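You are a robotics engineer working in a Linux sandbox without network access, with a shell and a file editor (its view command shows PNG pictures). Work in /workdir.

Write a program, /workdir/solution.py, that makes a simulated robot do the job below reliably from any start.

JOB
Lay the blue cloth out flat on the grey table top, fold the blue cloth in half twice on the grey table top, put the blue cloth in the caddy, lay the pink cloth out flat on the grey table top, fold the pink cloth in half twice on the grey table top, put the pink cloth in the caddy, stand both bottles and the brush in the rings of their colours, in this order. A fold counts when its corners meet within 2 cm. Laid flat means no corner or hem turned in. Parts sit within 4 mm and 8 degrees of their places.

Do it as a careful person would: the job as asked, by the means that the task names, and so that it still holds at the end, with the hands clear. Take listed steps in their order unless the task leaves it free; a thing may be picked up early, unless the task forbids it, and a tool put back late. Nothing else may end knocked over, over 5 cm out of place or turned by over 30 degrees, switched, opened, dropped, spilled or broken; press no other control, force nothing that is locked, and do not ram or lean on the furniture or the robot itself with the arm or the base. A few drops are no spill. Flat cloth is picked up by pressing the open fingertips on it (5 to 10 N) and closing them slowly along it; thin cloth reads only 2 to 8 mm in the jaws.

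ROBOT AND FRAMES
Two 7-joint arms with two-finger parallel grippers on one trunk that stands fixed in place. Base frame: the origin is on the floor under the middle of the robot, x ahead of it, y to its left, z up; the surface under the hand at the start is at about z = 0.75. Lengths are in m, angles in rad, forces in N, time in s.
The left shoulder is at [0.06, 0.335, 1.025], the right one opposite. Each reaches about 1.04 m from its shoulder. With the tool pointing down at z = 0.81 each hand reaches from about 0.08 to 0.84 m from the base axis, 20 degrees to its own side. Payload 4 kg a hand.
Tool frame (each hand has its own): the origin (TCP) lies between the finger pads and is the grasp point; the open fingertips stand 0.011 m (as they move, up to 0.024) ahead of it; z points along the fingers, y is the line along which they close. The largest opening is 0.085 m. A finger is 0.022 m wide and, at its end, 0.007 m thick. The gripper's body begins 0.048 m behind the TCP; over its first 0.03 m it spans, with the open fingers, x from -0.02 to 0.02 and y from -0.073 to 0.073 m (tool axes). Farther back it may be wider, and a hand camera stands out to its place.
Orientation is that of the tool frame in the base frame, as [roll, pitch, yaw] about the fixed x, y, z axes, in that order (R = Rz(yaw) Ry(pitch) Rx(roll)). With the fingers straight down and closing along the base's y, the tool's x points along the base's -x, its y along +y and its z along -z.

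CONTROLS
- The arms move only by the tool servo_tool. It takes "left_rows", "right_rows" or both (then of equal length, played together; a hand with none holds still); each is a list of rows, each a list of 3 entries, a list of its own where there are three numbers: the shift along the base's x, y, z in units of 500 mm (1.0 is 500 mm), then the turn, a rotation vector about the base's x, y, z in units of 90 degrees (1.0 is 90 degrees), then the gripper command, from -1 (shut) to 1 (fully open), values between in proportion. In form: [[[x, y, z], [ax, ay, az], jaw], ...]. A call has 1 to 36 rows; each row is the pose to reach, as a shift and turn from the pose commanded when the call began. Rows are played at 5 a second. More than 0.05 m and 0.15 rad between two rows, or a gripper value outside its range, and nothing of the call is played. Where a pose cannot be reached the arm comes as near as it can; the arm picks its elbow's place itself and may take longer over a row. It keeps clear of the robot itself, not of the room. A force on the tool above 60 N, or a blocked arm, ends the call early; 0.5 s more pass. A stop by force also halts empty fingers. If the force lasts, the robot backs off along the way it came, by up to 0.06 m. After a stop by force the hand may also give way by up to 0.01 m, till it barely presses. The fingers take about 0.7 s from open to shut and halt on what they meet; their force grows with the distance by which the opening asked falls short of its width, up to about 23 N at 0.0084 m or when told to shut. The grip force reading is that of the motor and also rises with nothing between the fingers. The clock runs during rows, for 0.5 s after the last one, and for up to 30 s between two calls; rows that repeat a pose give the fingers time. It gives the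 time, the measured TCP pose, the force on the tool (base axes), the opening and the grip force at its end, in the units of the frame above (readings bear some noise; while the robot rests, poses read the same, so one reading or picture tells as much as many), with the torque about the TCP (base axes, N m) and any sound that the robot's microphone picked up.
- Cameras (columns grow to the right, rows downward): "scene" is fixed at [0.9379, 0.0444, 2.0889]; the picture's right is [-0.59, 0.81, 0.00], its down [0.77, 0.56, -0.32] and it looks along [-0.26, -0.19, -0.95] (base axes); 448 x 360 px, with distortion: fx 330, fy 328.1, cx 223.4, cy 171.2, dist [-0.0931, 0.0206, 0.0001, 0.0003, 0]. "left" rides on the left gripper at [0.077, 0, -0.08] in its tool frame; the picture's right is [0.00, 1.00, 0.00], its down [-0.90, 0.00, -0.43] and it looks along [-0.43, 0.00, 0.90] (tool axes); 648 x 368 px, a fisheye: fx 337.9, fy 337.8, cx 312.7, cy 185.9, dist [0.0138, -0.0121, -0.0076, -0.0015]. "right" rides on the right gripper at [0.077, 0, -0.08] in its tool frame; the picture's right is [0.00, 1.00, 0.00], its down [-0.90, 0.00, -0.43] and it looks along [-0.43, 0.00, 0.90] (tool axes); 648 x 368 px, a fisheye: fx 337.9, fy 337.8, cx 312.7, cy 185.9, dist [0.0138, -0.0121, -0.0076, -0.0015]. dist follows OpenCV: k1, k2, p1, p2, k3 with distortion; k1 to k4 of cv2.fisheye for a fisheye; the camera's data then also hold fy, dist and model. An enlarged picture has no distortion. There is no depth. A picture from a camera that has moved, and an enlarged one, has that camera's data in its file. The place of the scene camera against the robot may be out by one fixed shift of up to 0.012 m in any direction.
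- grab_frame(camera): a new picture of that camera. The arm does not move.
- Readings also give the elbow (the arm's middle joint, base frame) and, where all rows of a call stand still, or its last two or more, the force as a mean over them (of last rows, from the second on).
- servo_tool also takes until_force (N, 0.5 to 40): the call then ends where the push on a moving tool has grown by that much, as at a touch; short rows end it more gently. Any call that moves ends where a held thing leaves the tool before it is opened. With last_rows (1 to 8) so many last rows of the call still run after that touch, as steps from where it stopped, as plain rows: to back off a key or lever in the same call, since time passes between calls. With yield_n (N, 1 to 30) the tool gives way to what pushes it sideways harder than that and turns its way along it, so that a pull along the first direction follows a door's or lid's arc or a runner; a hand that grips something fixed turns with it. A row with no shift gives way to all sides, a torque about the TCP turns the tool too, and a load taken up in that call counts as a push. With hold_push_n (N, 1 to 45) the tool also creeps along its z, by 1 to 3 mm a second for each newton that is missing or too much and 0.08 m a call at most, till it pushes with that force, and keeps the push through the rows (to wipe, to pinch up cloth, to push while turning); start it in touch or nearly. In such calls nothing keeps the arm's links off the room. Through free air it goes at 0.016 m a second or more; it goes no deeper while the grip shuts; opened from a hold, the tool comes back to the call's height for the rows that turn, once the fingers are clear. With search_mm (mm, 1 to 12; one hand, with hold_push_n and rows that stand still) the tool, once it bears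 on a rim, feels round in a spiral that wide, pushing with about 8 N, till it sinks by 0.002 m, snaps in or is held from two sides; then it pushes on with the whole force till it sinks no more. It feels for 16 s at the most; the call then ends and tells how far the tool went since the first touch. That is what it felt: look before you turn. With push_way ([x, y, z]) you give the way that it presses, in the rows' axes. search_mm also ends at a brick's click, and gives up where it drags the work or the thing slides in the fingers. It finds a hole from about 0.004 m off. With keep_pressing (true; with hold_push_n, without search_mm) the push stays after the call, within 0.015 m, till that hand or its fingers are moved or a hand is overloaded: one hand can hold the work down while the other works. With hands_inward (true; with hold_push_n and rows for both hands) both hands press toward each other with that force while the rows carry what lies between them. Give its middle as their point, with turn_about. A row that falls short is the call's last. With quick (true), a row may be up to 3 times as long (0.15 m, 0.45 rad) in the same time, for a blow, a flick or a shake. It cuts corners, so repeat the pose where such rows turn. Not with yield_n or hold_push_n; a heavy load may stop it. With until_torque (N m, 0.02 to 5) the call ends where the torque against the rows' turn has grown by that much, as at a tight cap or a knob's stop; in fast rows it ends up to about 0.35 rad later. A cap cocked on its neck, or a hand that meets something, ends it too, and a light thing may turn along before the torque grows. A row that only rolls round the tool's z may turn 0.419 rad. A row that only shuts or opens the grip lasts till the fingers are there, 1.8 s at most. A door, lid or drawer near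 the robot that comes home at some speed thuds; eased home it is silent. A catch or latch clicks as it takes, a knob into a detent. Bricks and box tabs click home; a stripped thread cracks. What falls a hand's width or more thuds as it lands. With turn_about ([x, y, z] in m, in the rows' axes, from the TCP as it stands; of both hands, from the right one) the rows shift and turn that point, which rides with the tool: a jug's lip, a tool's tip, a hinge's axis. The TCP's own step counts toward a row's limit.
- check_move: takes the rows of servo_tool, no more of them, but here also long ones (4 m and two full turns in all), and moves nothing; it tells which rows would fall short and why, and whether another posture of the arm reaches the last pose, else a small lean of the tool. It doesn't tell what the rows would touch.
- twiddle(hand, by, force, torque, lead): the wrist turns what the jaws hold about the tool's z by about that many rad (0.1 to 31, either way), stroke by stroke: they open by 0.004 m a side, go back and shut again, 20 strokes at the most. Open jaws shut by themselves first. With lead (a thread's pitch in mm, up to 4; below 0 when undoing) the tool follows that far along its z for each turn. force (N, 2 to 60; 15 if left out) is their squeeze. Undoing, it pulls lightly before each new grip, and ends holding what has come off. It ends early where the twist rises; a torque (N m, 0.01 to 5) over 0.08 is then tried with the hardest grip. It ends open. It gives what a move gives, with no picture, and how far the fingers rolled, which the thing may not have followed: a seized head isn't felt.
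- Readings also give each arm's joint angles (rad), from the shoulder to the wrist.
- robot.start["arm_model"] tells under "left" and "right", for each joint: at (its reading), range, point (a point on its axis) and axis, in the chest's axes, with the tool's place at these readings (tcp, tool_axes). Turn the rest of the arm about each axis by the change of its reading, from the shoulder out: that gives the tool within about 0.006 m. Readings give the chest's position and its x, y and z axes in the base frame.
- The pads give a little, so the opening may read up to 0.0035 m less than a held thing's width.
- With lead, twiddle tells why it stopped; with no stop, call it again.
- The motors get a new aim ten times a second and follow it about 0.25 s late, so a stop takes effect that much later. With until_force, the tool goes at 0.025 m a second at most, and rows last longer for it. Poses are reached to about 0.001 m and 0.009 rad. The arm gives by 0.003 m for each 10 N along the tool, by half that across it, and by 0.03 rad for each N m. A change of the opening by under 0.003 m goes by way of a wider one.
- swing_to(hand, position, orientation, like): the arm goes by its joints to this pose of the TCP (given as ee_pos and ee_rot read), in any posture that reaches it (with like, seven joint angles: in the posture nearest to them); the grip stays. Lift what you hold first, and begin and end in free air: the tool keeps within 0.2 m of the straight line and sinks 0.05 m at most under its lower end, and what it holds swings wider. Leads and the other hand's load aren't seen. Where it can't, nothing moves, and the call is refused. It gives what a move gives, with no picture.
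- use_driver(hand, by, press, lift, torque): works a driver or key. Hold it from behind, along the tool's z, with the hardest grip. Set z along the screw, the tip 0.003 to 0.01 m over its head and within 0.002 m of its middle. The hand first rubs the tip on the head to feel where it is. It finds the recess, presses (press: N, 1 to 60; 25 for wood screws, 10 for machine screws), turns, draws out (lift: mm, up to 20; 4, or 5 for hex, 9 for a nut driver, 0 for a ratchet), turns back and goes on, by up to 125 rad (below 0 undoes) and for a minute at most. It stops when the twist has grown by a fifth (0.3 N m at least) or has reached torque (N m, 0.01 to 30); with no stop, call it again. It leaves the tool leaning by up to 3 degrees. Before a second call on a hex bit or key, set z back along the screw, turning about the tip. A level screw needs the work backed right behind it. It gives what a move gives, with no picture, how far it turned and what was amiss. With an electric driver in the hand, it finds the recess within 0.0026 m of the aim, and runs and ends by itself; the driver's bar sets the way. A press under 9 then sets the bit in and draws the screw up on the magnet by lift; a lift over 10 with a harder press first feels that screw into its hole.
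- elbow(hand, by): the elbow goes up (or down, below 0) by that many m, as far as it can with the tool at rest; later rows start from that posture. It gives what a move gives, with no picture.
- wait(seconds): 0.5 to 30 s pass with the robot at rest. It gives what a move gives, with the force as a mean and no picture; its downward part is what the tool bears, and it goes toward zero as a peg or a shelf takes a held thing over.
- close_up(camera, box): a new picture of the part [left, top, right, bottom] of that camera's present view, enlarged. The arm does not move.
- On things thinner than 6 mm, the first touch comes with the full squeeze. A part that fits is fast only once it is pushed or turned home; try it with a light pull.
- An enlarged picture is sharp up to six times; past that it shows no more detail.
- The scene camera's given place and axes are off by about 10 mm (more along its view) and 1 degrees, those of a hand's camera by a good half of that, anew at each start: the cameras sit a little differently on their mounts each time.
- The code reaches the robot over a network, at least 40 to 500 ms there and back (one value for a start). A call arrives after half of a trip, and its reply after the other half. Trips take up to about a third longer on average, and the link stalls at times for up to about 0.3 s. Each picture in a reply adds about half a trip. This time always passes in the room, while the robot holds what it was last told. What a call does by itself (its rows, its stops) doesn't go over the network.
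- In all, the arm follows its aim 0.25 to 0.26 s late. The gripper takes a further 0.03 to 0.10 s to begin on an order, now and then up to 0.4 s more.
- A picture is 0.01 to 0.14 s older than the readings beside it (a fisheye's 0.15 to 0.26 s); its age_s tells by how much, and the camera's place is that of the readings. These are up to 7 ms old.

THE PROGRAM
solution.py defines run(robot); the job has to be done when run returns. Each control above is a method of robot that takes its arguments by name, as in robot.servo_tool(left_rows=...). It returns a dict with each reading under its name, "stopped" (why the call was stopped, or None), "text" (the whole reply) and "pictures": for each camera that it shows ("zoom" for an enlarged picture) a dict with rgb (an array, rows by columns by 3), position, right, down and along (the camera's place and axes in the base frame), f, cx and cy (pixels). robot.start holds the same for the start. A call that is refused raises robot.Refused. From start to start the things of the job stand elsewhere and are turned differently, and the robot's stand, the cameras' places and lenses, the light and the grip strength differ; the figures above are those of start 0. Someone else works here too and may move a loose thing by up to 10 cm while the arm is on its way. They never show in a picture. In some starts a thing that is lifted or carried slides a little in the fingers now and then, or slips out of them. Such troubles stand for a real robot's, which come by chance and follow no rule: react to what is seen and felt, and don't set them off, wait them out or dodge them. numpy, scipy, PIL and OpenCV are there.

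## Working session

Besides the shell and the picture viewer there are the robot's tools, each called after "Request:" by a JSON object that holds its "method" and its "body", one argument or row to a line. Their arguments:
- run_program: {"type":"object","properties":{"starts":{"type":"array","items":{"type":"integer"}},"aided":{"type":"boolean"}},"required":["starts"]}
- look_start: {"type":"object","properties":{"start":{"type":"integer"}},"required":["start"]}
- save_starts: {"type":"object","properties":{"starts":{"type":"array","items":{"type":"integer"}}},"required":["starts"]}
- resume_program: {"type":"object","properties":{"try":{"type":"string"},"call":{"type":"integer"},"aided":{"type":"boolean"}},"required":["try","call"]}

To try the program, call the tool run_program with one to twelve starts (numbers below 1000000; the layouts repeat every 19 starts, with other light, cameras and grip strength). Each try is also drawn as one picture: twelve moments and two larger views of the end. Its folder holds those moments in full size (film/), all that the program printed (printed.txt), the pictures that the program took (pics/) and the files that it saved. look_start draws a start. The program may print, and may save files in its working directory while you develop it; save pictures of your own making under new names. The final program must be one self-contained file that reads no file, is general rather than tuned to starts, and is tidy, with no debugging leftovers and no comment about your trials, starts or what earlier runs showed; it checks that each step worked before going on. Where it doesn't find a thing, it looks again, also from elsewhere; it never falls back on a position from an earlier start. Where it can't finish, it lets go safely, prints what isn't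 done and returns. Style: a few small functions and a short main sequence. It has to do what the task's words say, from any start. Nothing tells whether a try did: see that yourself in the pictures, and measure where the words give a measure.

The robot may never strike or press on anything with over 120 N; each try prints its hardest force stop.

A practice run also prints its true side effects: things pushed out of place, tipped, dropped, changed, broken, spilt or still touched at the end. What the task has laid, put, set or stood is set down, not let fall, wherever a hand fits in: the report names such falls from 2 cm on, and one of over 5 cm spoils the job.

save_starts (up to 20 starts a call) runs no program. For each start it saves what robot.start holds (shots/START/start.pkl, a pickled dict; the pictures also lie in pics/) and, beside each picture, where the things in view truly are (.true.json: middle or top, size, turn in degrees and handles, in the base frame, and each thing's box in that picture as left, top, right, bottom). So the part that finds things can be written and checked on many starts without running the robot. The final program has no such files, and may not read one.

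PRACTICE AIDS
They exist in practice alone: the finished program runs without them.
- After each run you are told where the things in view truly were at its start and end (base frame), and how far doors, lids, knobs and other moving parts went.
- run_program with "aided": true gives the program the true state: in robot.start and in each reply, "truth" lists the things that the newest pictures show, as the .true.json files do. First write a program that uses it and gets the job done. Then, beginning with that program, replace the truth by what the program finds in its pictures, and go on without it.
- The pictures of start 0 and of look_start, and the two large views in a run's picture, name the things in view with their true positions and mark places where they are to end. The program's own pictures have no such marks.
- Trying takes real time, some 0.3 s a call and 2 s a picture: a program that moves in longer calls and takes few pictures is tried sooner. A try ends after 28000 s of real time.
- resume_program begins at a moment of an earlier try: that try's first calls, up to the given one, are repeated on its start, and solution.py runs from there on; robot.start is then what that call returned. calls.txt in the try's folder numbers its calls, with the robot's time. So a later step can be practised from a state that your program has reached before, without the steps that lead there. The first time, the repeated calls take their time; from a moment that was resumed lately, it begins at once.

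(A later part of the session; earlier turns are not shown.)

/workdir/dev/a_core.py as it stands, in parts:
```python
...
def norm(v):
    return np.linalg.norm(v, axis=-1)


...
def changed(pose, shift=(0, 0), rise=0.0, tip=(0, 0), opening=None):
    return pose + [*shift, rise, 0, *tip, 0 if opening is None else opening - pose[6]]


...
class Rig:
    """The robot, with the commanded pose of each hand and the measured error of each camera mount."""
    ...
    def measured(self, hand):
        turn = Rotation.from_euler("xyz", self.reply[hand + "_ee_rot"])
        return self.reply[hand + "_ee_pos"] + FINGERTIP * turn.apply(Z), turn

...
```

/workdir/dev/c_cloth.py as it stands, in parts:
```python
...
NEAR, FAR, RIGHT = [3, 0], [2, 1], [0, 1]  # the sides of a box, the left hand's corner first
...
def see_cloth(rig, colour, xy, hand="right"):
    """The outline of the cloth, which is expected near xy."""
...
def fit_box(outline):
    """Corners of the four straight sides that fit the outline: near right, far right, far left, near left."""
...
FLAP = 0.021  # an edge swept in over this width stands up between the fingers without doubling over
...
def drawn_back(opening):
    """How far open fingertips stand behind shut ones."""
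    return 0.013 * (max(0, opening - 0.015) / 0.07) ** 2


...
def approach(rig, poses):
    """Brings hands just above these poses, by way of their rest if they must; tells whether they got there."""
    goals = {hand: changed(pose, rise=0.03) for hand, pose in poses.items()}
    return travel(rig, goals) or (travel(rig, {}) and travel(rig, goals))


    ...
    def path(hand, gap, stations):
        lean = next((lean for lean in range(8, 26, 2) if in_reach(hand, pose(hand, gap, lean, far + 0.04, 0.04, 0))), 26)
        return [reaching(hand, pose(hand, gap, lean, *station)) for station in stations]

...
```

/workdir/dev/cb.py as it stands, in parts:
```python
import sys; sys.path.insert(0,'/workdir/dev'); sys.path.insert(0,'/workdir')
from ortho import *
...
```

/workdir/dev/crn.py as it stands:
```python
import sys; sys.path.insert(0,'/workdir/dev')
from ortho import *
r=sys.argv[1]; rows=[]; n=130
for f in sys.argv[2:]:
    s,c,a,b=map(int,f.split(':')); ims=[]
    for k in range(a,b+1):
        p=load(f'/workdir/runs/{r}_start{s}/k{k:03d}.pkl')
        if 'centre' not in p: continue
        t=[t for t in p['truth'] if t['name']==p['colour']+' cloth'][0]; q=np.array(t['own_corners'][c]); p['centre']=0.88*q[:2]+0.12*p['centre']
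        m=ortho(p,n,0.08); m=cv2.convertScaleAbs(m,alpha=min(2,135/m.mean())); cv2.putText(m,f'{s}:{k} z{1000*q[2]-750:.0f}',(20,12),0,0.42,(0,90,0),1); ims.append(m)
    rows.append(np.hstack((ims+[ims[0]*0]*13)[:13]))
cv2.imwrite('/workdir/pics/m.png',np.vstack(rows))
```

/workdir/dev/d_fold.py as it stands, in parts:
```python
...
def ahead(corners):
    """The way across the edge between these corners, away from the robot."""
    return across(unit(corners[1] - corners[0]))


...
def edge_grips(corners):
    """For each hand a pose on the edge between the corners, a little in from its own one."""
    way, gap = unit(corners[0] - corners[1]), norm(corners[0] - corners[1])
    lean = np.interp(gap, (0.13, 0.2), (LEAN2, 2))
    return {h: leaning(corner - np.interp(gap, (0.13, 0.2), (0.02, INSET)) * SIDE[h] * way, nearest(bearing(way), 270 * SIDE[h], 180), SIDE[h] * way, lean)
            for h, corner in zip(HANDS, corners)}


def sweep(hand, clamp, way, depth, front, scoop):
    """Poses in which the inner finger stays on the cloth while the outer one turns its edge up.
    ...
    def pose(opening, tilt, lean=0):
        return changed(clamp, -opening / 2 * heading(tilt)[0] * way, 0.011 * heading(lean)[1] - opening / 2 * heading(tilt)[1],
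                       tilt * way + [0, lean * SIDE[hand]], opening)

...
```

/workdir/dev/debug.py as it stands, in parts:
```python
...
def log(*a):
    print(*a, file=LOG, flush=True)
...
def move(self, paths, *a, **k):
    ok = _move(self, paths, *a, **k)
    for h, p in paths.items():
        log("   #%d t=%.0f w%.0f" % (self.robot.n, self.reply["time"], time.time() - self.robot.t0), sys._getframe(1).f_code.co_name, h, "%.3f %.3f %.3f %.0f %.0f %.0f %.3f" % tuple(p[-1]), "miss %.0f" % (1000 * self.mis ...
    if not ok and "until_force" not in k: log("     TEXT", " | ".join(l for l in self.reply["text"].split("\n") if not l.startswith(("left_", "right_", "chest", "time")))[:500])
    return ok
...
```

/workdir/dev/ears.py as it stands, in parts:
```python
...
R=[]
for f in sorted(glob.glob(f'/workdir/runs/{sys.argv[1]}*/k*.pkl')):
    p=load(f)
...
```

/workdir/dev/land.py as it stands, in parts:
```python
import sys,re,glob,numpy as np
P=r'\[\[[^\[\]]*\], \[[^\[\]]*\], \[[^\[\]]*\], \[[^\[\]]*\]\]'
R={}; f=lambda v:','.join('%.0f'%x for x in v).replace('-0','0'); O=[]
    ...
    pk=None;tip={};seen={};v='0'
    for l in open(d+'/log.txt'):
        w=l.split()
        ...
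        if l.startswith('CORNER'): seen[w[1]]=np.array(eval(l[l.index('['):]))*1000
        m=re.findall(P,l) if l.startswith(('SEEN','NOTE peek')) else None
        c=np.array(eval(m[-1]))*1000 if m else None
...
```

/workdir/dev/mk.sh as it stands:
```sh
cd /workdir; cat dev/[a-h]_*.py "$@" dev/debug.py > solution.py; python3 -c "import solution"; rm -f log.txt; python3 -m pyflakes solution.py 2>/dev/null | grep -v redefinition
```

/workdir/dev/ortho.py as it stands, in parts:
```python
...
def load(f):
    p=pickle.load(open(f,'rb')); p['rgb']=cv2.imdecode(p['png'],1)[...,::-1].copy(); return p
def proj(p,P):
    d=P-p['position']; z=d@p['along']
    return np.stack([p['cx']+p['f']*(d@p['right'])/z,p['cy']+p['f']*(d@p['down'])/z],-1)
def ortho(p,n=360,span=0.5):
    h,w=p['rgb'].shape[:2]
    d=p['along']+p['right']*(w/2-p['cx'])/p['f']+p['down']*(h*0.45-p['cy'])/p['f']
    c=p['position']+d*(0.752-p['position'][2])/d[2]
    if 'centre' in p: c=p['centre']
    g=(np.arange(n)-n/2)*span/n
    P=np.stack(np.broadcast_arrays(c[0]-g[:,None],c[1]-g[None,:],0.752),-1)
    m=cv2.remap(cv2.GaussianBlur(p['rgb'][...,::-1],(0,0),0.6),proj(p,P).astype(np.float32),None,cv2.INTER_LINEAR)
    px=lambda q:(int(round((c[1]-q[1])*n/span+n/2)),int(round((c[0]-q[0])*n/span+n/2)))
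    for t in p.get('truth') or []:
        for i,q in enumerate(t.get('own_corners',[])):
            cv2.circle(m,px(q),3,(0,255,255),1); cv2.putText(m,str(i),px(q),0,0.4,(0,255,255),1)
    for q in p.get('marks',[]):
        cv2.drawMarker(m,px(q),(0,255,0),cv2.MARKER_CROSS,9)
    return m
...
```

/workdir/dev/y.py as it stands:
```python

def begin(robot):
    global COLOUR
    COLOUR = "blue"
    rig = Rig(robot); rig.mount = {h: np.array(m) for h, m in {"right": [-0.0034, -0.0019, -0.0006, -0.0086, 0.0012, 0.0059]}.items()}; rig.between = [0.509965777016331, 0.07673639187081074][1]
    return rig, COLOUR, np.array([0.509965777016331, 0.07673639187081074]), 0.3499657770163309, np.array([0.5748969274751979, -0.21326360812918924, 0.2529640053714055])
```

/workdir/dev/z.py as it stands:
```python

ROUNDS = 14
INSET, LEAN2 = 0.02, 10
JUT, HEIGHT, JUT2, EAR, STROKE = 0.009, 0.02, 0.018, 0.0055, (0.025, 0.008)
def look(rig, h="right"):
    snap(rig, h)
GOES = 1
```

View /workdir/pics/m.png

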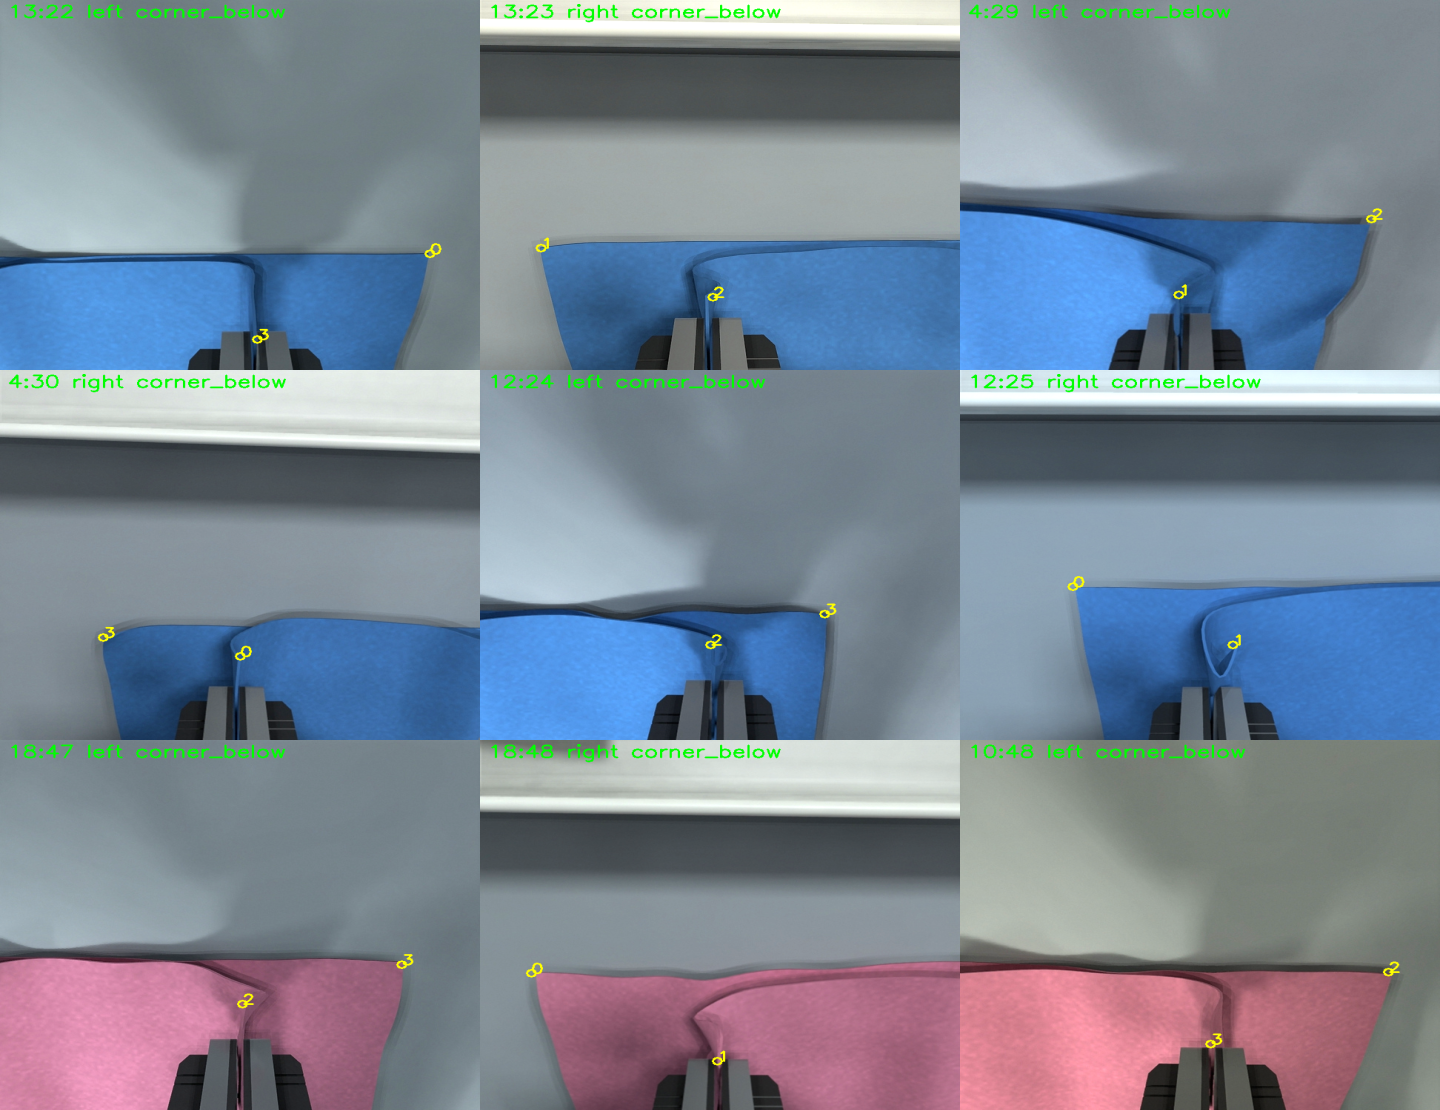

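```bash
cd /workdir; cat > dev/cb2.py <<'E'
import sys; sys.path.insert(0,'/workdir/dev')
from ortho import *
import re
P=r'\[\[[^\[\]]*\], \[[^\[\]]*\], \[[^\[\]]*\], \[[^\[\]]*\]\]'
for d in sorted(glob.glob(f'/workdir/runs/{sys.argv[1]}*')):
    pend=[]
    for l in open(d+'/log.txt'):
        w=l.split()
        if len(w)==4 and w[1]=='pic': k=int(w[2])
        m=re.findall(P,l) if l.startswith(('SEEN','NOTE peek')) else None
        c=np.array(eval(m[-1]))*1000 if m else None
        if l.startswith('SEEN'):
            for s,i,f in pend: print(s,'end',np.round(c[i,:2]-prev[i,:2]))
            pend=[]; prev=c; col=w[4]; cover=float(w[6])
        if l.startswith('CORNER'):
            f=np.array(eval(l[l.index('['):]))*1000
            t=np.array([t for t in load(f'{d}/k{k:03d}.pkl')['truth'] if t['name']==col+' cloth'][0]['own_corners'])*1000
            far=np.argsort(-prev[:,0])[:2]; i=far[np.argmin(np.linalg.norm(t[far,:2]-f,axis=1))]
            if cover>.7: pend.append([f'{d.split("start")[-1]}:{k} {w[1][0]} moved {np.round(t[i,:2]-prev[i,:2])} err {np.round(f-t[i,:2])}',i,f])
        if l.startswith('NOTE peek') and c is not None:
            for q in pend: q[0]+=f' peek {np.round(c[q[1],:2]-prev[q[1],:2])}'
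E
python3 dev/cb2.py 074
```

```text
10:24 l moved [0. 0.] err [-0. -0.] peek [3. 0.] end [3. 1.]
10:25 r moved [ 0. -1.] err [-2.  0.] peek [ 0. -1.] end [ 0. -1.]
10:48 l moved [1. 2.] err [ 1. -1.] peek [13.  2.] end [13.  3.]
10:49 r moved [-3.  2.] err [-2. -1.] peek [-3.  3.] end [-3.  3.]
12:24 l moved [-10.  -6.] err [-0.  1.] peek [-7. -5.] end [-6. -3.]
12:25 r moved [-10.  -7.] err [-2. -0.] peek [ 7. -5.] end [ 7. -5.]
12:44 l moved [-2.  0.] err [-1. -1.] peek [-1.  0.] end [-1.  0.]
12:45 r moved [ 1. -1.] err [-2. -1.] peek [1. 0.] end [1. 0.]
13:22 l moved [-1.  0.] err [-2.  1.] peek [1. 3.] end [1. 3.]
13:23 r moved [1. 0.] err [-1. -0.] peek [19.  3.] end [19.  3.]
13:66 l moved [0. 0.] err [-1.  1.] peek [2. 2.] end [2. 2.]
13:67 r moved [0. 0.] err [-1. -1.] peek [ 5. -1.] end [ 6. -2.]
17:32 l moved [-3. -2.] err [ 1. -3.] peek [-2. -2.] end [0. 1.]
17:33 r moved [-3. -1.] err [-1. -0.] peek [ 0. -1.] end [ 0. -2.]
17:54 l moved [-7.  0.] err [-1.  0.] peek [-2.  0.] end [-2.  1.]
17:55 r moved [-11.  -1.] err [-0.  0.] peek [-11.  -1.] end [-10.  -1.]
18:24 l moved [0. 0.] err [-1.  2.] peek [5. 2.] end [5. 2.]
18:25 r moved [0. 0.] err [-2. -1.] peek [2. 0.] end [ 2. -1.]
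18:47 l moved [-2. -1.] err [-1.  1.] peek [0. 0.] end [0. 0.]
18:48 r moved [10.  0.] err [-3. -1.] peek [25.  0.] end [25.  1.]
2:29 l moved [-3.  5.] err [ 0. -0.] peek [12. 11.] end [12. 12.]
2:30 r moved [-2.  6.] err [-2.  1.] peek [ 1. 13.] end [ 3. 11.]
2:64 l moved [-1.  5.] err [ 1. -1.] peek [13.  7.] end [14.  7.]
2:65 r moved [-2.  5.] err [-1.  1.] peek [-3.  7.] end [-3.  6.]
4:29 l moved [1. 6.] err [-1. -3.] peek [32. 10.] end [32. 10.]
4:30 r moved [-4.  7.] err [-0.  2.] peek [-6. 12.] end [-5. 10.]
4:56 l moved [-6. -7.] err [-2. -1.] peek [-4. -9.] end [-4. -9.]
4:57 r moved [ 9. -7.] err [0. 2.] peek [26. -7.] end [26. -7.]
5:26 l moved [-1.  0.] err [0. 0.] peek [0. 0.] end [17. -2.]
5:27 r moved [1. 0.] err [-3. -0.] peek [2. 0.] end [0. 0.]
5:60 l moved [-1. -1.] err [-0.  2.] peek [ 0. -2.] end [ 1. -1.]
5:61 r moved [ 0. -2.] err [-3. -0.] peek [ 1. -2.] end [ 1. -2.]
6:33 l moved [0. 0.] err [-0. -1.] peek [ 0. -1.] end [1. 0.]
6:34 r moved [4. 0.] err [-0.  1.] peek [12. -1.] end [13. -1.]
6:54 l moved [1. 0.] err [-1. -0.] peek [7. 1.] end [7. 1.]
6:55 r moved [-1.  1.] err [-1. -0.] peek [1. 1.] end [1. 1.]
7:24 l moved [-11.   2.] err [-2. -1.] peek [-10.   3.] end [-10.   5.]
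7:25 r moved [0. 4.] err [-2. -0.] peek [16.  6.] end [16.  6.]
7:48 l moved [6. 4.] err [-0. -2.] peek [21.  5.] end [22.  5.]
7:49 r moved [-2.  4.] err [-1.  1.] peek [-3.  6.] end [-1.  6.]
8:25 l moved [-2. -2.] err [1. 0.] peek [-2. -2.] end [-2. -2.]
8:26 r moved [-3. -2.] err [2. 2.] peek [ 4. -1.] end [ 4. -1.]
8:52 l moved [ 1. -1.] err [ 3. -1.] peek [ 6. -1.] end [12.  0.]
8:53 r moved [0. 0.] err [-1.  0.] peek [0. 0.] end [0. 0.]
9:22 l moved [0. 0.] err [-1. -2.] peek [1. 0.] end [ 3. -1.]
9:23 r moved [0. 0.] err [-2.  1.] peek [0. 0.] end [0. 0.]
9:44 l moved [-3. -2.] err [-1. -1.] peek [-2. -3.] end [-2. -2.]
9:45 r moved [ 0. -2.] err [-0.  1.] peek [11. -3.] end [12. -2.]
```

```bash
cd /workdir; cat > dev/obl.py <<'E'
import sys; sys.path.insert(0,'/workdir/dev')
from ortho import *
ims=[]
for d in sorted(glob.glob(f'/workdir/runs/{sys.argv[1]}*')):
    for f in sorted(glob.glob(d+'/k*.pkl')):
        p=pickle.load(open(f,'rb'))
        if 'oblique' not in p: continue
        p=load(f); m=p['rgb'][...,::-1].copy(); m=cv2.convertScaleAbs(m,alpha=min(2,135/m.mean()))
        c=np.array([t for t in p['truth'] if t['name']==p['colour']+' cloth'][0]['own_corners'])
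        for i,q in enumerate(c):
            u=proj(p,np.array(q)).astype(int); cv2.circle(m,tuple(map(int,u)),5,(0,255,255),2)
        sp=1000*max(np.linalg.norm(a-b) for a in c for b in c)
        m=cv2.resize(m,(260,250),interpolation=cv2.INTER_AREA); cv2.putText(m,f'{f.split("start")[-1][:-4]} {sp:.0f}',(5,14),0,0.5,(0,90,0),1); ims.append((sp,m))
ims=[m for _,m in sorted(ims,key=lambda t:t[0])]
ims+=[ims[0]*0]*(-len(ims)%6)
cv2.imwrite('/workdir/pics/m.png',np.vstack([np.hstack(ims[i:i+6]) for i in range(0,len(ims),6)]))
E
python3 dev/obl.py 074
```

```text
(no output)
```

View /workdir/pics/m.png

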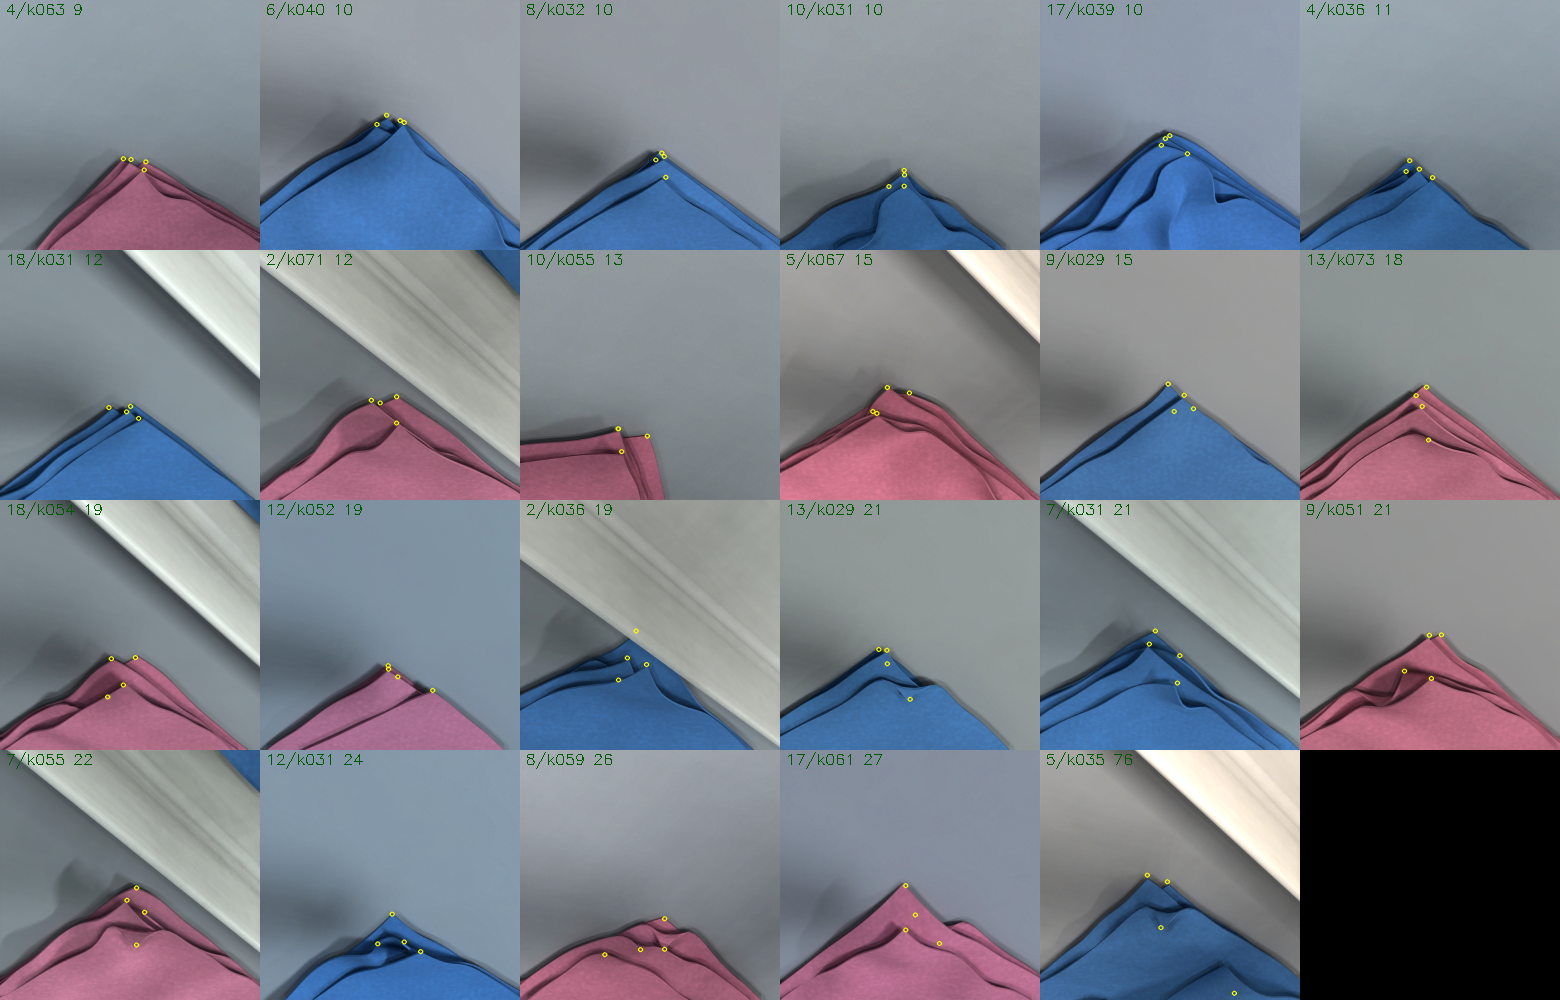

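```bash
cd /workdir; sed -i 's/n=130/n=170/; s/\*13)\[:13\]/*8)[:8]/' dev/crn.py; python3 dev/crn.py 074 2:3:24:36 17:3:49:61 8:3:47:59 13:1:17:29 5:1:22:35 7:1:43:55 7:2:19:31 8:1:47:59
```

```text
(no output)
```

View /workdir/pics/m.png

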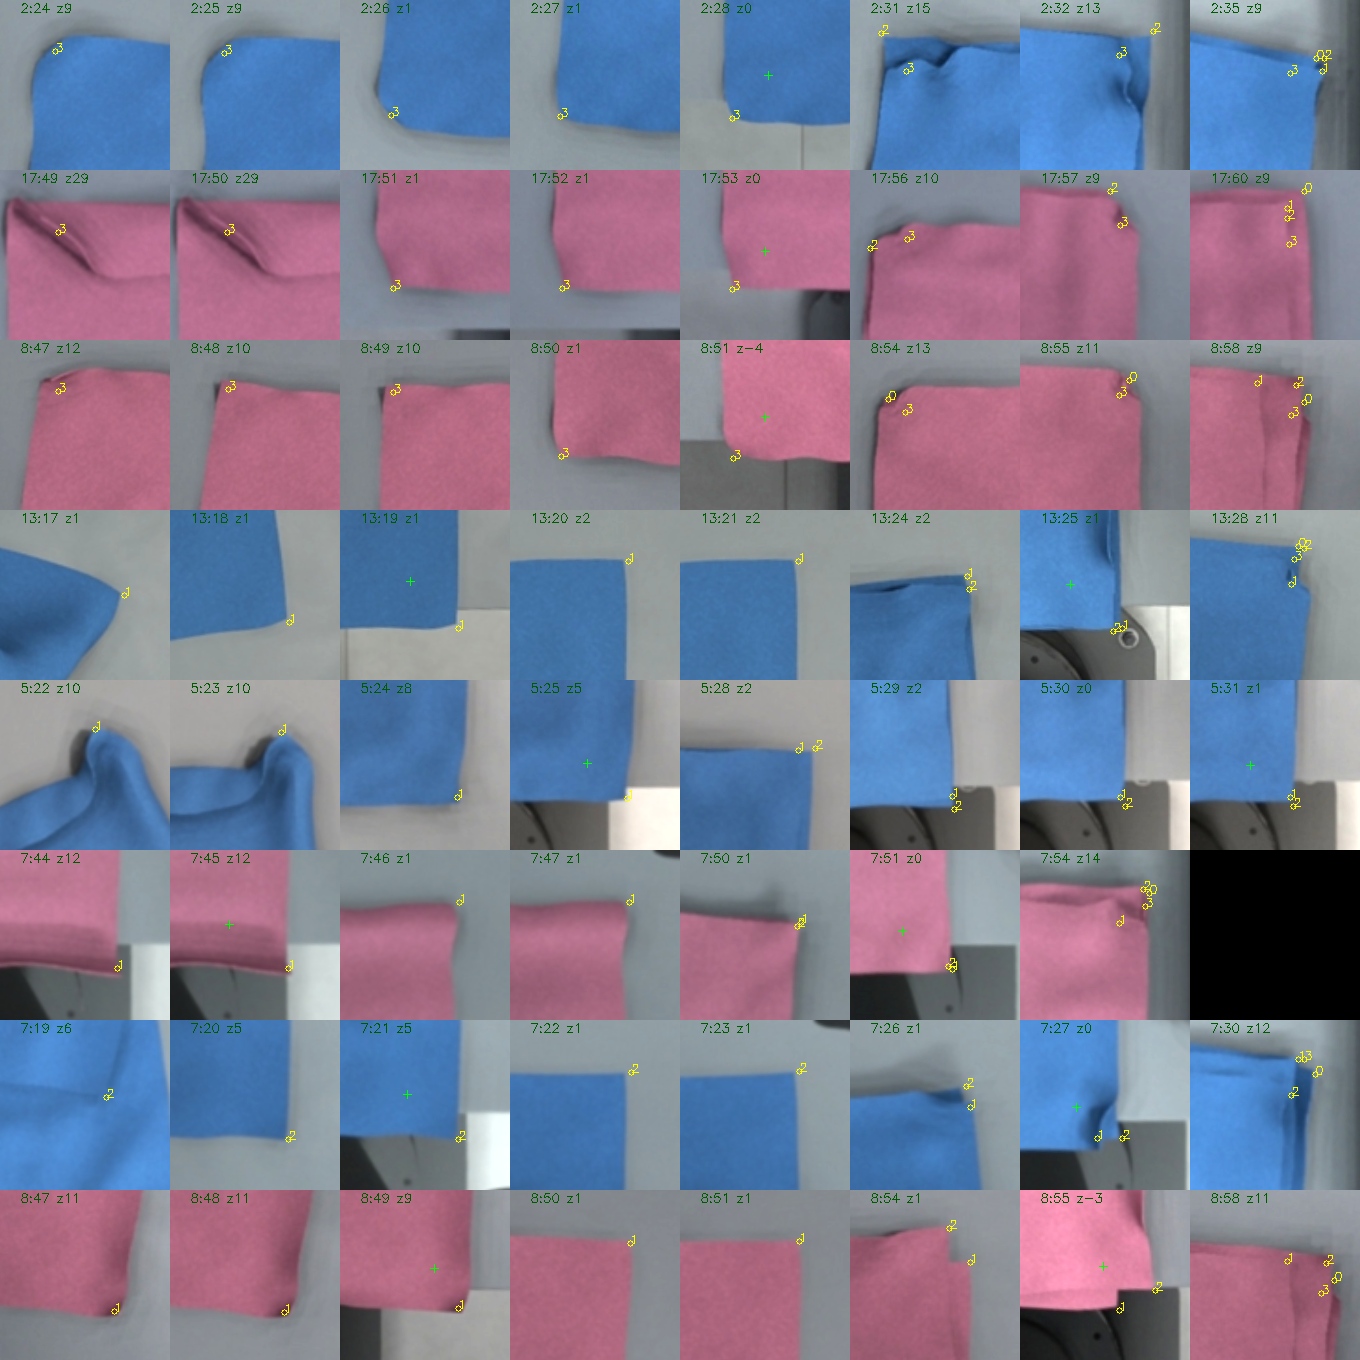

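```bash
cd /workdir; for s in 13:025 5:031 7:051 7:027 18:050; do grep -A6 "SEEN k${s#*:}" runs/074_start${s%:*}/log.txt | cut -c1-170; echo; done; sed -n 100,104p runs/074_start13/calls.txt; nproc; grep -n "NOTOK" runs/074_start7/log.txt | cut -c1-230 | head -20
```

```text
SEEN k025 #125 t=253 blue cover 0.51 [[261, 131, 265, 129], [1, 1, 3, 2], 3] [[0.604, -0.071, 0.751], [0.342, -0.067, 0.751], [0.341, -0.063, 0.752], [0.599, -0.069, 0.75
NOTE jut 1 -1 hid -1
   #126 t=258 w393 travel left 0.345 0.046 0.777 271 15 -10 0.035 miss 2 w 0.0355 F [0.5, 0.1, 0.1] q 1.0 0.5 0.2 2.3 0.3 0.0 -2.8 elb 0.16  
   #126 t=258 w393 travel right 0.346 -0.043 0.777 -269 15 10 0.035 miss 2 w 0.0353 F [0.3, 0.5, 0.5] q 1.0 0.5 0.2 2.3 -0.0 0.0 -2.4 elb -0.17  
   #127 t=259 w395 gather left 0.345 0.046 0.748 271 15 -10 0.035 miss 1 w 0.0355 F [0.3, 0.3, 0.5] q 1.0 0.6 0.2 2.3 0.3 -0.1 -2.8 elb 0.13  
   #127 t=259 w395 gather right 0.346 -0.043 0.748 -269 15 10 0.035 miss 1 w 0.0353 F [0.1, -0.1, -0.1] q 0.9 0.6 0.1 2.3 -0.1 -0.1 -2.3 elb -0.14  
   #128 t=264 w407 gather left 0.361 0.046 0.754 271 0 -10 0.000 miss 2 w 0.0055 F [-1.8, -0.5, 8.3] q 0.4 0.7 -0.4 2.1 0.3 0.3 -2.6 elb 0.25  

SEEN k031 #155 t=305 blue cover 0.50 [[260, 131, 261, 130], [2, 3, 1, 3], 3] [[0.552, -0.075, 0.751], [0.293, -0.066, 0.751], [0.289, -0.067, 0.742], [0.549, -0.076, 0.75
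NOTE jut 5 4 hid 4
   #156 t=310 w515 travel left 0.290 0.043 0.777 271 15 -10 0.035 miss 1 w 0.0353 F [0.9, 0.5, 0.1] q 1.3 0.5 0.3 2.4 0.5 -0.0 -3.1 elb 0.14  
   #156 t=310 w515 travel right 0.291 -0.047 0.777 -269 15 10 0.035 miss 1 w 0.0345 F [1.2, 0.1, 1.2] q 1.2 0.5 0.2 2.4 -0.3 -0.1 -2.2 elb -0.15  
   #157 t=311 w516 gather left 0.290 0.043 0.748 271 15 -10 0.035 miss 2 w 0.0353 F [-0.8, 0.1, 1.2] q 1.3 0.6 0.3 2.4 0.3 -0.2 -2.9 elb 0.11  
   #157 t=311 w516 gather right 0.291 -0.047 0.748 -269 15 10 0.035 miss 1 w 0.0345 F [-0.4, 0.9, 0.8] q 1.1 0.6 0.1 2.4 -0.3 -0.2 -2.3 elb -0.13  
   #158 t=315 w529 gather left 0.307 0.043 0.754 271 0 -10 0.000 miss 3 w 0.0027 F [-3.0, -0.4, 11.6] q 0.5 0.6 -0.4 2.2 0.4 0.2 -2.7 elb 0.22  

SEEN k051 #294 t=722 pink cover 0.52 [[265, 131, 270, 131], [2, 0, 3, 2], 3] [[0.506, -0.038, 0.754], [0.24, -0.038, 0.75], [0.241, -0.036, 0.76], [0.496, -0.021, 0.766]]
NOTE jut 3 4 hid -2
   #295 t=730 w1220 travel left 0.242 0.076 0.779 270 15 -4 0.035 miss 2 w 0.0356 F [0.4, 0.4, -0.1] q 1.5 0.5 0.4 2.5 0.4 0.1 -3.1 elb 0.14  
   #295 t=730 w1220 travel right 0.241 -0.014 0.777 -270 15 10 0.035 miss 3 w 0.0352 F [0.2, 0.1, -1.4] q 1.5 0.5 0.4 2.4 0.3 0.0 -3.1 elb -0.12  
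   #296 t=732 w1222 gather left 0.242 0.076 0.749 270 15 -4 0.035 miss 2 w 0.0356 F [-0.6, -0.2, -0.9] q 1.5 0.6 0.4 2.5 0.1 -0.1 -2.8 elb 0.10  
   #296 t=732 w1222 gather right 0.241 -0.014 0.748 -270 15 10 0.035 miss 2 w 0.0355 F [0.8, -0.2, 2.3] q 1.5 0.6 0.4 2.4 0.2 -0.1 -2.9 elb -0.09  
   #297 t=736 w1235 gather left 0.259 0.076 0.755 270 -0 -4 0.000 miss 4 w 0.0018 F [-2.4, -0.1, 10.5] q 0.7 0.6 -0.2 2.3 0.2 0.2 -2.6 elb 0.19  

SEEN k027 #145 t=350 blue cover 0.50 [[264, 121, 268, 134], [8, 3, 3, 4], 6] [[0.493, -0.027, 0.768], [0.243, -0.025, 0.768], [0.243, -0.037, 0.75], [0.502, -0.032, 0.751
NOTE jut 3 4 hid -2
   #146 t=357 w598 travel left 0.242 0.079 0.778 269 15 -4 0.035 miss 1 w 0.0354 F [-0.4, 0.0, 0.1] q 1.5 0.4 0.4 2.5 0.4 0.1 -3.1 elb 0.15  
   #146 t=357 w598 travel right 0.241 -0.015 0.777 -271 15 9 0.035 miss 2 w 0.0357 F [0.5, 0.1, 0.2] q 1.5 0.5 0.4 2.4 0.3 0.0 -3.1 elb -0.13  
   #147 t=359 w600 gather left 0.242 0.079 0.749 269 15 -4 0.035 miss 2 w 0.0354 F [-0.1, 0.4, -0.1] q 1.5 0.6 0.4 2.5 0.4 -0.1 -3.1 elb 0.10  
   #147 t=359 w600 gather right 0.241 -0.015 0.748 -271 15 9 0.035 miss 3 w 0.0357 F [0.4, 0.7, -0.4] q 1.5 0.6 0.3 2.4 0.0 -0.1 -2.8 elb -0.09  
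   #148 t=363 w611 gather left 0.259 0.078 0.755 269 -0 -4 0.000 miss 3 w 0.0029 F [-2.1, 0.6, 11.1] q 0.6 0.6 -0.3 2.3 0.4 0.3 -2.8 elb 0.20  

SEEN k050 #285 t=696 pink cover 0.52 [[266, 132, 271, 129], [0, 1, 4, 2], 3] [[0.338, -0.065, 0.748], [0.354, -0.057, 0.76], [0.607, -0.07, 0.759], [0.6, -0.075, 0.751]] 
NOTE jut 3 2 hid -2
   #286 t=702 w1210 travel left 0.342 0.044 0.777 270 15 -10 0.035 miss 2 w 0.0352 F [-0.2, -0.4, 0.1] q 1.0 0.5 0.2 2.3 0.2 0.0 -2.7 elb 0.16  
   #286 t=702 w1210 travel right 0.343 -0.045 0.777 -270 15 10 0.035 miss 2 w 0.0358 F [0.0, 0.6, -0.1] q 1.0 0.5 0.2 2.3 -0.2 0.0 -2.2 elb -0.16  
   #287 t=704 w1212 gather left 0.342 0.044 0.748 270 15 -10 0.035 miss 1 w 0.0352 F [0.7, 0.3, -0.1] q 1.0 0.6 0.2 2.3 0.2 -0.1 -2.7 elb 0.13  
   #287 t=704 w1212 gather right 0.343 -0.045 0.748 -270 15 10 0.035 miss 1 w 0.0358 F [-0.5, 0.2, 0.1] q 0.9 0.6 0.1 2.3 -0.2 -0.1 -2.2 elb -0.14  
   #288 t=708 w1226 gather left 0.359 0.044 0.754 270 0 -10 0.000 miss 3 w 0.002 F [-1.9, 0.6, 9.3] q 0.4 0.7 -0.3 2.1 0.2 0.3 -2.5 elb 0.23  

100 205.0 s servo_tool
101 206.3 s servo_tool
102 210.1 s servo_tool
103 211.3 s wait
104 211.6 s close_up
2
11:   #8 t=18 w15 feel_front right 0.520 -0.060 0.738 0 0 0 0.000 miss 281 w 0.0 F [-0.5, -0.2, 0.2] q 0.8 0.6 -0.3 2.3 0.5 0.3 1.6 elb -0.17 NOTOK in row 2 (right hand): the force on the tool changed by as much as was a
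99:   #77 t=152 w243 move left 0.440 0.374 1.040 270 0 -8 0.000 miss 127 w 0.0026 F [0.1, -2.3, 0.6] q 0.8 0.2 0.8 1.6 -0.3 1.4 -1.4 elb 0.27 NOTOK in row 8 (right hand): the force on the tool changed by as much as was a
100:   #77 t=152 w243 move right 0.440 0.020 1.040 -270 0 8 0.000 miss 22 w 0.002 F [0.2, 2.1, -0.5] q 1.4 0.8 1.5 1.2 -1.0 1.8 -1.7 elb -0.03 NOTOK in row 8 (right hand): the force on the tool changed by as much as was a
123:   #88 t=190 w336 move left 0.440 0.374 1.040 270 0 -8 0.000 miss 122 w 0.0015 F [-0.5, -2.7, -0.2] q 0.7 0.2 0.8 1.6 -0.3 1.4 -1.4 elb 0.27 NOTOK in row 5 (left hand): the force on the tool changed by as much as was as
124:   #88 t=190 w336 move right 0.440 0.020 1.040 -270 0 8 0.000 miss 2 w 0.0016 F [-0.4, 1.5, -0.1] q 1.3 0.7 1.3 1.3 -0.8 1.6 -1.7 elb -0.07 NOTOK in row 5 (left hand): the force on the tool changed by as much as was as
150:   #101 t=232 w403 travel left 0.248 0.235 0.781 269 15 24 0.035 miss 96 w 0.0348 F [0.2, 0.5, -0.1] q 2.0 0.3 1.2 2.4 0.2 0.7 -2.5 elb 0.20 NOTOK 
151:   #101 t=232 w403 travel right 0.243 0.024 0.776 -271 15 2 0.035 miss 94 w 0.0353 F [0.8, -0.2, -0.8] q 1.5 0.3 0.2 2.0 0.3 0.7 -3.1 elb -0.19 NOTOK 
162:   #107 t=254 w430 gather left 0.277 0.234 0.777 269 -0 24 0.000 miss 24 w 0.0019 F [0.1, -0.4, 2.4] q 1.1 0.6 0.3 2.3 0.3 0.5 -2.6 elb 0.12 NOTOK in row 1 (left hand): the arm was blocked (hand on the other arm); the c
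163:   #107 t=254 w430 gather right 0.272 0.024 0.772 -271 0 2 0.000 miss 22 w 0.0015 F [0.3, 1.0, 0.7] q 1.2 0.6 0.2 2.0 -0.3 0.5 -2.4 elb -0.10 NOTOK in row 1 (left hand): the arm was blocked (hand on the other arm); the c
192:   #122 t=296 w492 travel left 0.247 0.235 0.781 270 15 24 0.035 miss 56 w 0.0355 F [-0.1, -0.3, 0.6] q 1.4 0.3 0.4 2.4 0.5 0.7 -3.1 elb 0.19 NOTOK 
193:   #122 t=296 w492 travel right 0.246 0.024 0.776 -270 15 2 0.035 miss 48 w 0.0351 F [-0.5, -0.6, -0.3] q 1.8 0.5 0.7 2.1 -0.2 0.5 -2.6 elb -0.13 NOTOK 
204:   #128 t=316 w515 gather left 0.276 0.235 0.777 270 -0 24 0.000 miss 25 w 0.0017 F [0.0, -0.3, 0.2] q 1.0 0.6 0.3 2.3 0.3 0.5 -2.6 elb 0.12 NOTOK in row 1 (left hand): the arm was blocked (hand on the other arm); the c
205:   #128 t=316 w515 gather right 0.275 0.024 0.771 -270 0 2 0.000 miss 22 w 0.0016 F [0.1, -0.2, 2.7] q 1.3 0.7 0.4 2.0 -0.5 0.5 -2.1 elb -0.08 NOTOK in row 1 (left hand): the arm was blocked (hand on the other arm); the c
343:   #215 t=507 w888 move left 0.440 0.374 1.040 270 0 -8 0.000 miss 99 w 0.0018 F [-0.1, -2.4, 0.6] q 0.7 0.2 0.8 1.6 -0.3 1.4 -1.4 elb 0.28 NOTOK in row 11 (right hand): the force on the tool changed by as much as was 
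344:   #215 t=507 w888 move right 0.440 0.020 1.040 -270 0 8 0.000 miss 9 w 0.0021 F [0.8, 2.5, 0.1] q 1.4 0.8 1.5 1.3 -0.9 1.7 -1.7 elb -0.04 NOTOK in row 11 (right hand): the force on the tool changed by as much as was 
367:   #226 t=544 w976 move left 0.440 0.374 1.040 270 0 -8 0.000 miss 120 w 0.0015 F [0.5, -1.1, 0.5] q 0.7 0.2 0.7 1.6 -0.3 1.4 -1.5 elb 0.28 NOTOK in row 4 (right hand): the force on the tool changed by as much as was a
368:   #226 t=544 w976 move right 0.440 0.020 1.040 -270 0 8 0.000 miss 3 w 0.0015 F [0.0, 1.4, -0.9] q 1.4 0.7 1.4 1.3 -0.8 1.7 -1.7 elb -0.06 NOTOK in row 4 (right hand): the force on the tool changed by as much as was a
394:   #239 t=584 w1029 travel left 0.248 0.237 0.781 269 15 25 0.035 miss 94 w 0.0357 F [0.2, 0.3, 0.2] q 2.0 0.4 1.2 2.4 0.2 0.7 -2.5 elb 0.19 NOTOK 
395:   #239 t=584 w1029 travel right 0.244 0.024 0.776 -271 15 2 0.035 miss 94 w 0.0356 F [0.7, 0.4, 0.8] q 1.4 0.3 0.2 2.0 0.3 0.7 -3.1 elb -0.19 NOTOK 
400:   #242 t=601 w1038 travel left 0.248 0.237 0.781 269 15 25 0.035 miss 69 w 0.0354 F [-0.1, 0.2, 0.1] q 1.5 0.3 0.4 2.4 0.5 0.8 -3.0 elb 0.21 NOTOK 
```

```bash
cd /workdir; mkdir -p dev/old/v074; cp dev/[a-f]_*.py dev/m_main.py dev/z.py dev/old/v074/
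cat > dev/res.py <<'E'
# usage: res.py run_dir@call:colour ... -> writes dev/y.py with begin()
import sys,re
T=''
for a in sys.argv[1:]:
    d,rest=a.split('@'); n,col=rest.split(':')
    L=open(f'/workdir/runs/{d}/log.txt').read()
    t=[float(l.split()[1]) for l in open(f'/workdir/runs/{d}/calls.txt') if l.split()[0]==n][0]
    b=re.search(r'^BEGIN (\[.*?\]) (\[.*?\]) (\S+)',L,re.M); m=re.findall(r'^MOUNT (.*)',L,re.M)[-1].replace('right','"right"').replace('left','"left"')
    T+=f'({t}, "{col}", {m}, {b[2]}, {b[3]}, {b[1]}),\n'
open('/workdir/dev/y.py','w').write(f'''
STATES = [{T}]
def begin(robot):
    global COLOUR
    _, COLOUR, mount, place, front, caddy = min(STATES, key=lambda s: abs(s[0] - robot.start["time"]))
    rig = Rig(robot); rig.mount = {{h: np.array(m) for h, m in mount.items()}}; rig.between = place[1]
    return rig, COLOUR, np.array(place), front, np.array(caddy)
''')
E
python3 dev/res.py 074_start13@125:blue 074_start7@294:pink 074_start5@155:blue
cat > dev/x.py <<'E'

def run(robot):
    rig, colour, place, front, caddy = begin(robot)
    box = fit_box(see_cloth(rig, colour, np.array([front + 0.12, max(0, place[1] - 0.1)])))
    grips, way = edge_grips(box[NEAR]), ahead(box[NEAR])
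    paths = {h: sweep(h, changed(grip, FLAP * way), way, FLAP, front, 15) for h, grip in grips.items()}
    approach(rig, {h: path[0] for h, path in paths.items()})
    paths = {h: [changed(pose, rise=0.002 - drawn_back(pose[6])) for pose in path] for h, path in paths.items()}
    rig.move({h: path[:1] for h, path in paths.items()}, speed=0.05)
    last = 0
    for k in (2, 6, 8, 10, 14, 15, 17):
        rig.move({h: [changed(pose, rise=rig.pose[h][2] - path[max(0, last - 1)][2]) for pose in path[last:k]] for h, path in paths.items()}, hold_push_n=9)
        last = k
        snap(rig, "right")
    rig.move({h: [changed(rig.pose[h], 0.012 * way, 0.02)] for h in paths}, speed=0.1)
    snap(rig, "right")
E
cat >> dev/debug.py <<'E'
SNAP = [193, 100, 433, 340]
def snap(rig, h):
    cv2.imwrite("p%03d%s.png" % (rig.robot.n, h[0]), rig.robot.close_up(camera=h, box=SNAP)["pictures"]["zoom"]["rgb"][..., ::-1])
    log("NOTE peek #%d" % (rig.robot.n - 1), [(t.get("own_corners")) for t in rig.robot.last.get("truth") or [] if t["name"] == COLOUR + " cloth"], np.round(rig.measured(h)[0], 3).tolist())
E
sh dev/mk.sh dev/z.py dev/y.py dev/x.py
```

```text
(no output)
```

Request:
{"method": "resume_program", "body": {
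  "try": "074_start13",
  "call": 125,
  "aided": true
}}

```text
start 13: the program ran to its end; ended at 278 s after 21 calls; force stops 0; side effects: blue cloth is still touched; picture: runs/075_start13/film.png
truly, at the start (base frame, m): blue cloth middle [0.476, 0.299, 0.767], its own corners [[0.493, 0.292, 0.751], [0.496, 0.231, 0.761], [0.484, 0.321, 0.793], [0.534, 0.401, 0.751]], 30% lying open; grey table top top [0.75, -0.05, 0.75], turned 90.0 degrees; caddy top [0.572, -0.315, 0.754], turned -90.0 degrees; pink cloth middle [0.689, 0.229, 0.768], its own corners [[0.626, 0.284, 0.751], [0.633, 0.202, 0.751], [0.796, 0.16, 0.751], [0.787, 0.243, 0.755]], 24% lying open; spray bottle middle [0.544, -0.591, 0.81], turned 100.0 degrees; polish bottle middle [0.68, -0.577, 0.795], turned -113.0 degrees; dusting brush middle [0.589, -0.516, 0.798], turned 131.0 degrees; panel caddy middle [0.572, -0.338, 0.77], turned -90.0 degrees
truly, at the end (base frame, m): blue cloth middle [0.483, -0.001, 0.754], its own corners [[0.61, -0.07, 0.751], [0.377, -0.056, 0.768], [0.378, -0.063, 0.78], [0.604, -0.068, 0.752]], 46% lying open; grey table top top [0.75, -0.05, 0.75], turned 90.0 degrees; caddy top [0.572, -0.315, 0.754], turned -90.0 degrees; pink cloth middle [0.68, 0.416, 0.763], its own corners [[0.735, 0.35, 0.751], [0.597, 0.376, 0.755], [0.753, 0.332, 0.751], [0.724, 0.431, 0.75]], 29% lying open; spray bottle middle [0.544, -0.591, 0.81], turned 100.0 degrees; polish bottle middle [0.68, -0.577, 0.795], turned -113.0 degrees; dusting brush middle [0.589, -0.516, 0.798], turned 131.0 degrees; panel caddy middle [0.572, -0.338, 0.77], turned -90.0 degrees
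```

```bash
cd /workdir; cat > dev/ps.py <<'E'
import sys,glob,cv2,numpy as np
# ps.py cols px crop(l,t,r,b in 0..1) runs...
cols,n=int(sys.argv[1]),int(sys.argv[2]); l,t,r,b=map(float,sys.argv[3].split(',')); ims=[]
for d in sys.argv[4:]:
    for f in sorted(glob.glob(f'/workdir/runs/{d}*/p[0-9]*.png')):
        m=cv2.imread(f); h,w=m.shape[:2]; m=m[int(t*h):int(b*h),int(l*w):int(r*w)]; m=cv2.resize(m,(n,int(n*m.shape[0]/m.shape[1])),interpolation=cv2.INTER_AREA)
        m=cv2.convertScaleAbs(m,alpha=min(2,135/m.mean())); cv2.putText(m,f.split('runs/')[1].replace('_start',':')[:-4],(3,12),0,0.42,(0,255,0),1); ims.append(m)
ims+=[ims[0]*0]*(-len(ims)%cols)
cv2.imwrite('/workdir/pics/m.png',np.vstack([np.hstack(ims[i:i+cols]) for i in range(0,len(ims),cols)]))
E
python3 dev/ps.py 4 330 0.2,0.25,0.8,0.75 075; grep peek runs/075*/log.txt
```

```text
NOTE peek #6 [[[0.604, -0.071, 0.751], [0.343, -0.066, 0.751], [0.343, -0.063, 0.752], [0.599, -0.069, 0.752]]] [0.349, -0.043, 0.747]
NOTE peek #8 [[[0.604, -0.071, 0.751], [0.343, -0.066, 0.751], [0.343, -0.063, 0.752], [0.599, -0.069, 0.752]]] [0.353, -0.043, 0.749]
NOTE peek #10 [[[0.604, -0.071, 0.751], [0.347, -0.066, 0.752], [0.346, -0.064, 0.753], [0.599, -0.069, 0.752]]] [0.358, -0.042, 0.75]
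NOTE peek #12 [[[0.604, -0.071, 0.751], [0.35, -0.061, 0.743], [0.346, -0.062, 0.756], [0.599, -0.069, 0.752]]] [0.358, -0.042, 0.75]
NOTE peek #14 [[[0.604, -0.071, 0.751], [0.356, -0.057, 0.751], [0.362, -0.063, 0.764], [0.599, -0.069, 0.752]]] [0.362, -0.042, 0.753]
NOTE peek #16 [[[0.604, -0.071, 0.751], [0.362, -0.055, 0.751], [0.364, -0.062, 0.763], [0.598, -0.069, 0.752]]] [0.363, -0.042, 0.753]
NOTE peek #18 [[[0.604, -0.071, 0.751], [0.365, -0.055, 0.751], [0.366, -0.062, 0.763], [0.599, -0.069, 0.752]]] [0.365, -0.042, 0.753]
NOTE peek #20 [[[0.61, -0.07, 0.751], [0.377, -0.056, 0.768], [0.378, -0.063, 0.78], [0.604, -0.068, 0.752]]] [0.378, -0.042, 0.77]
```

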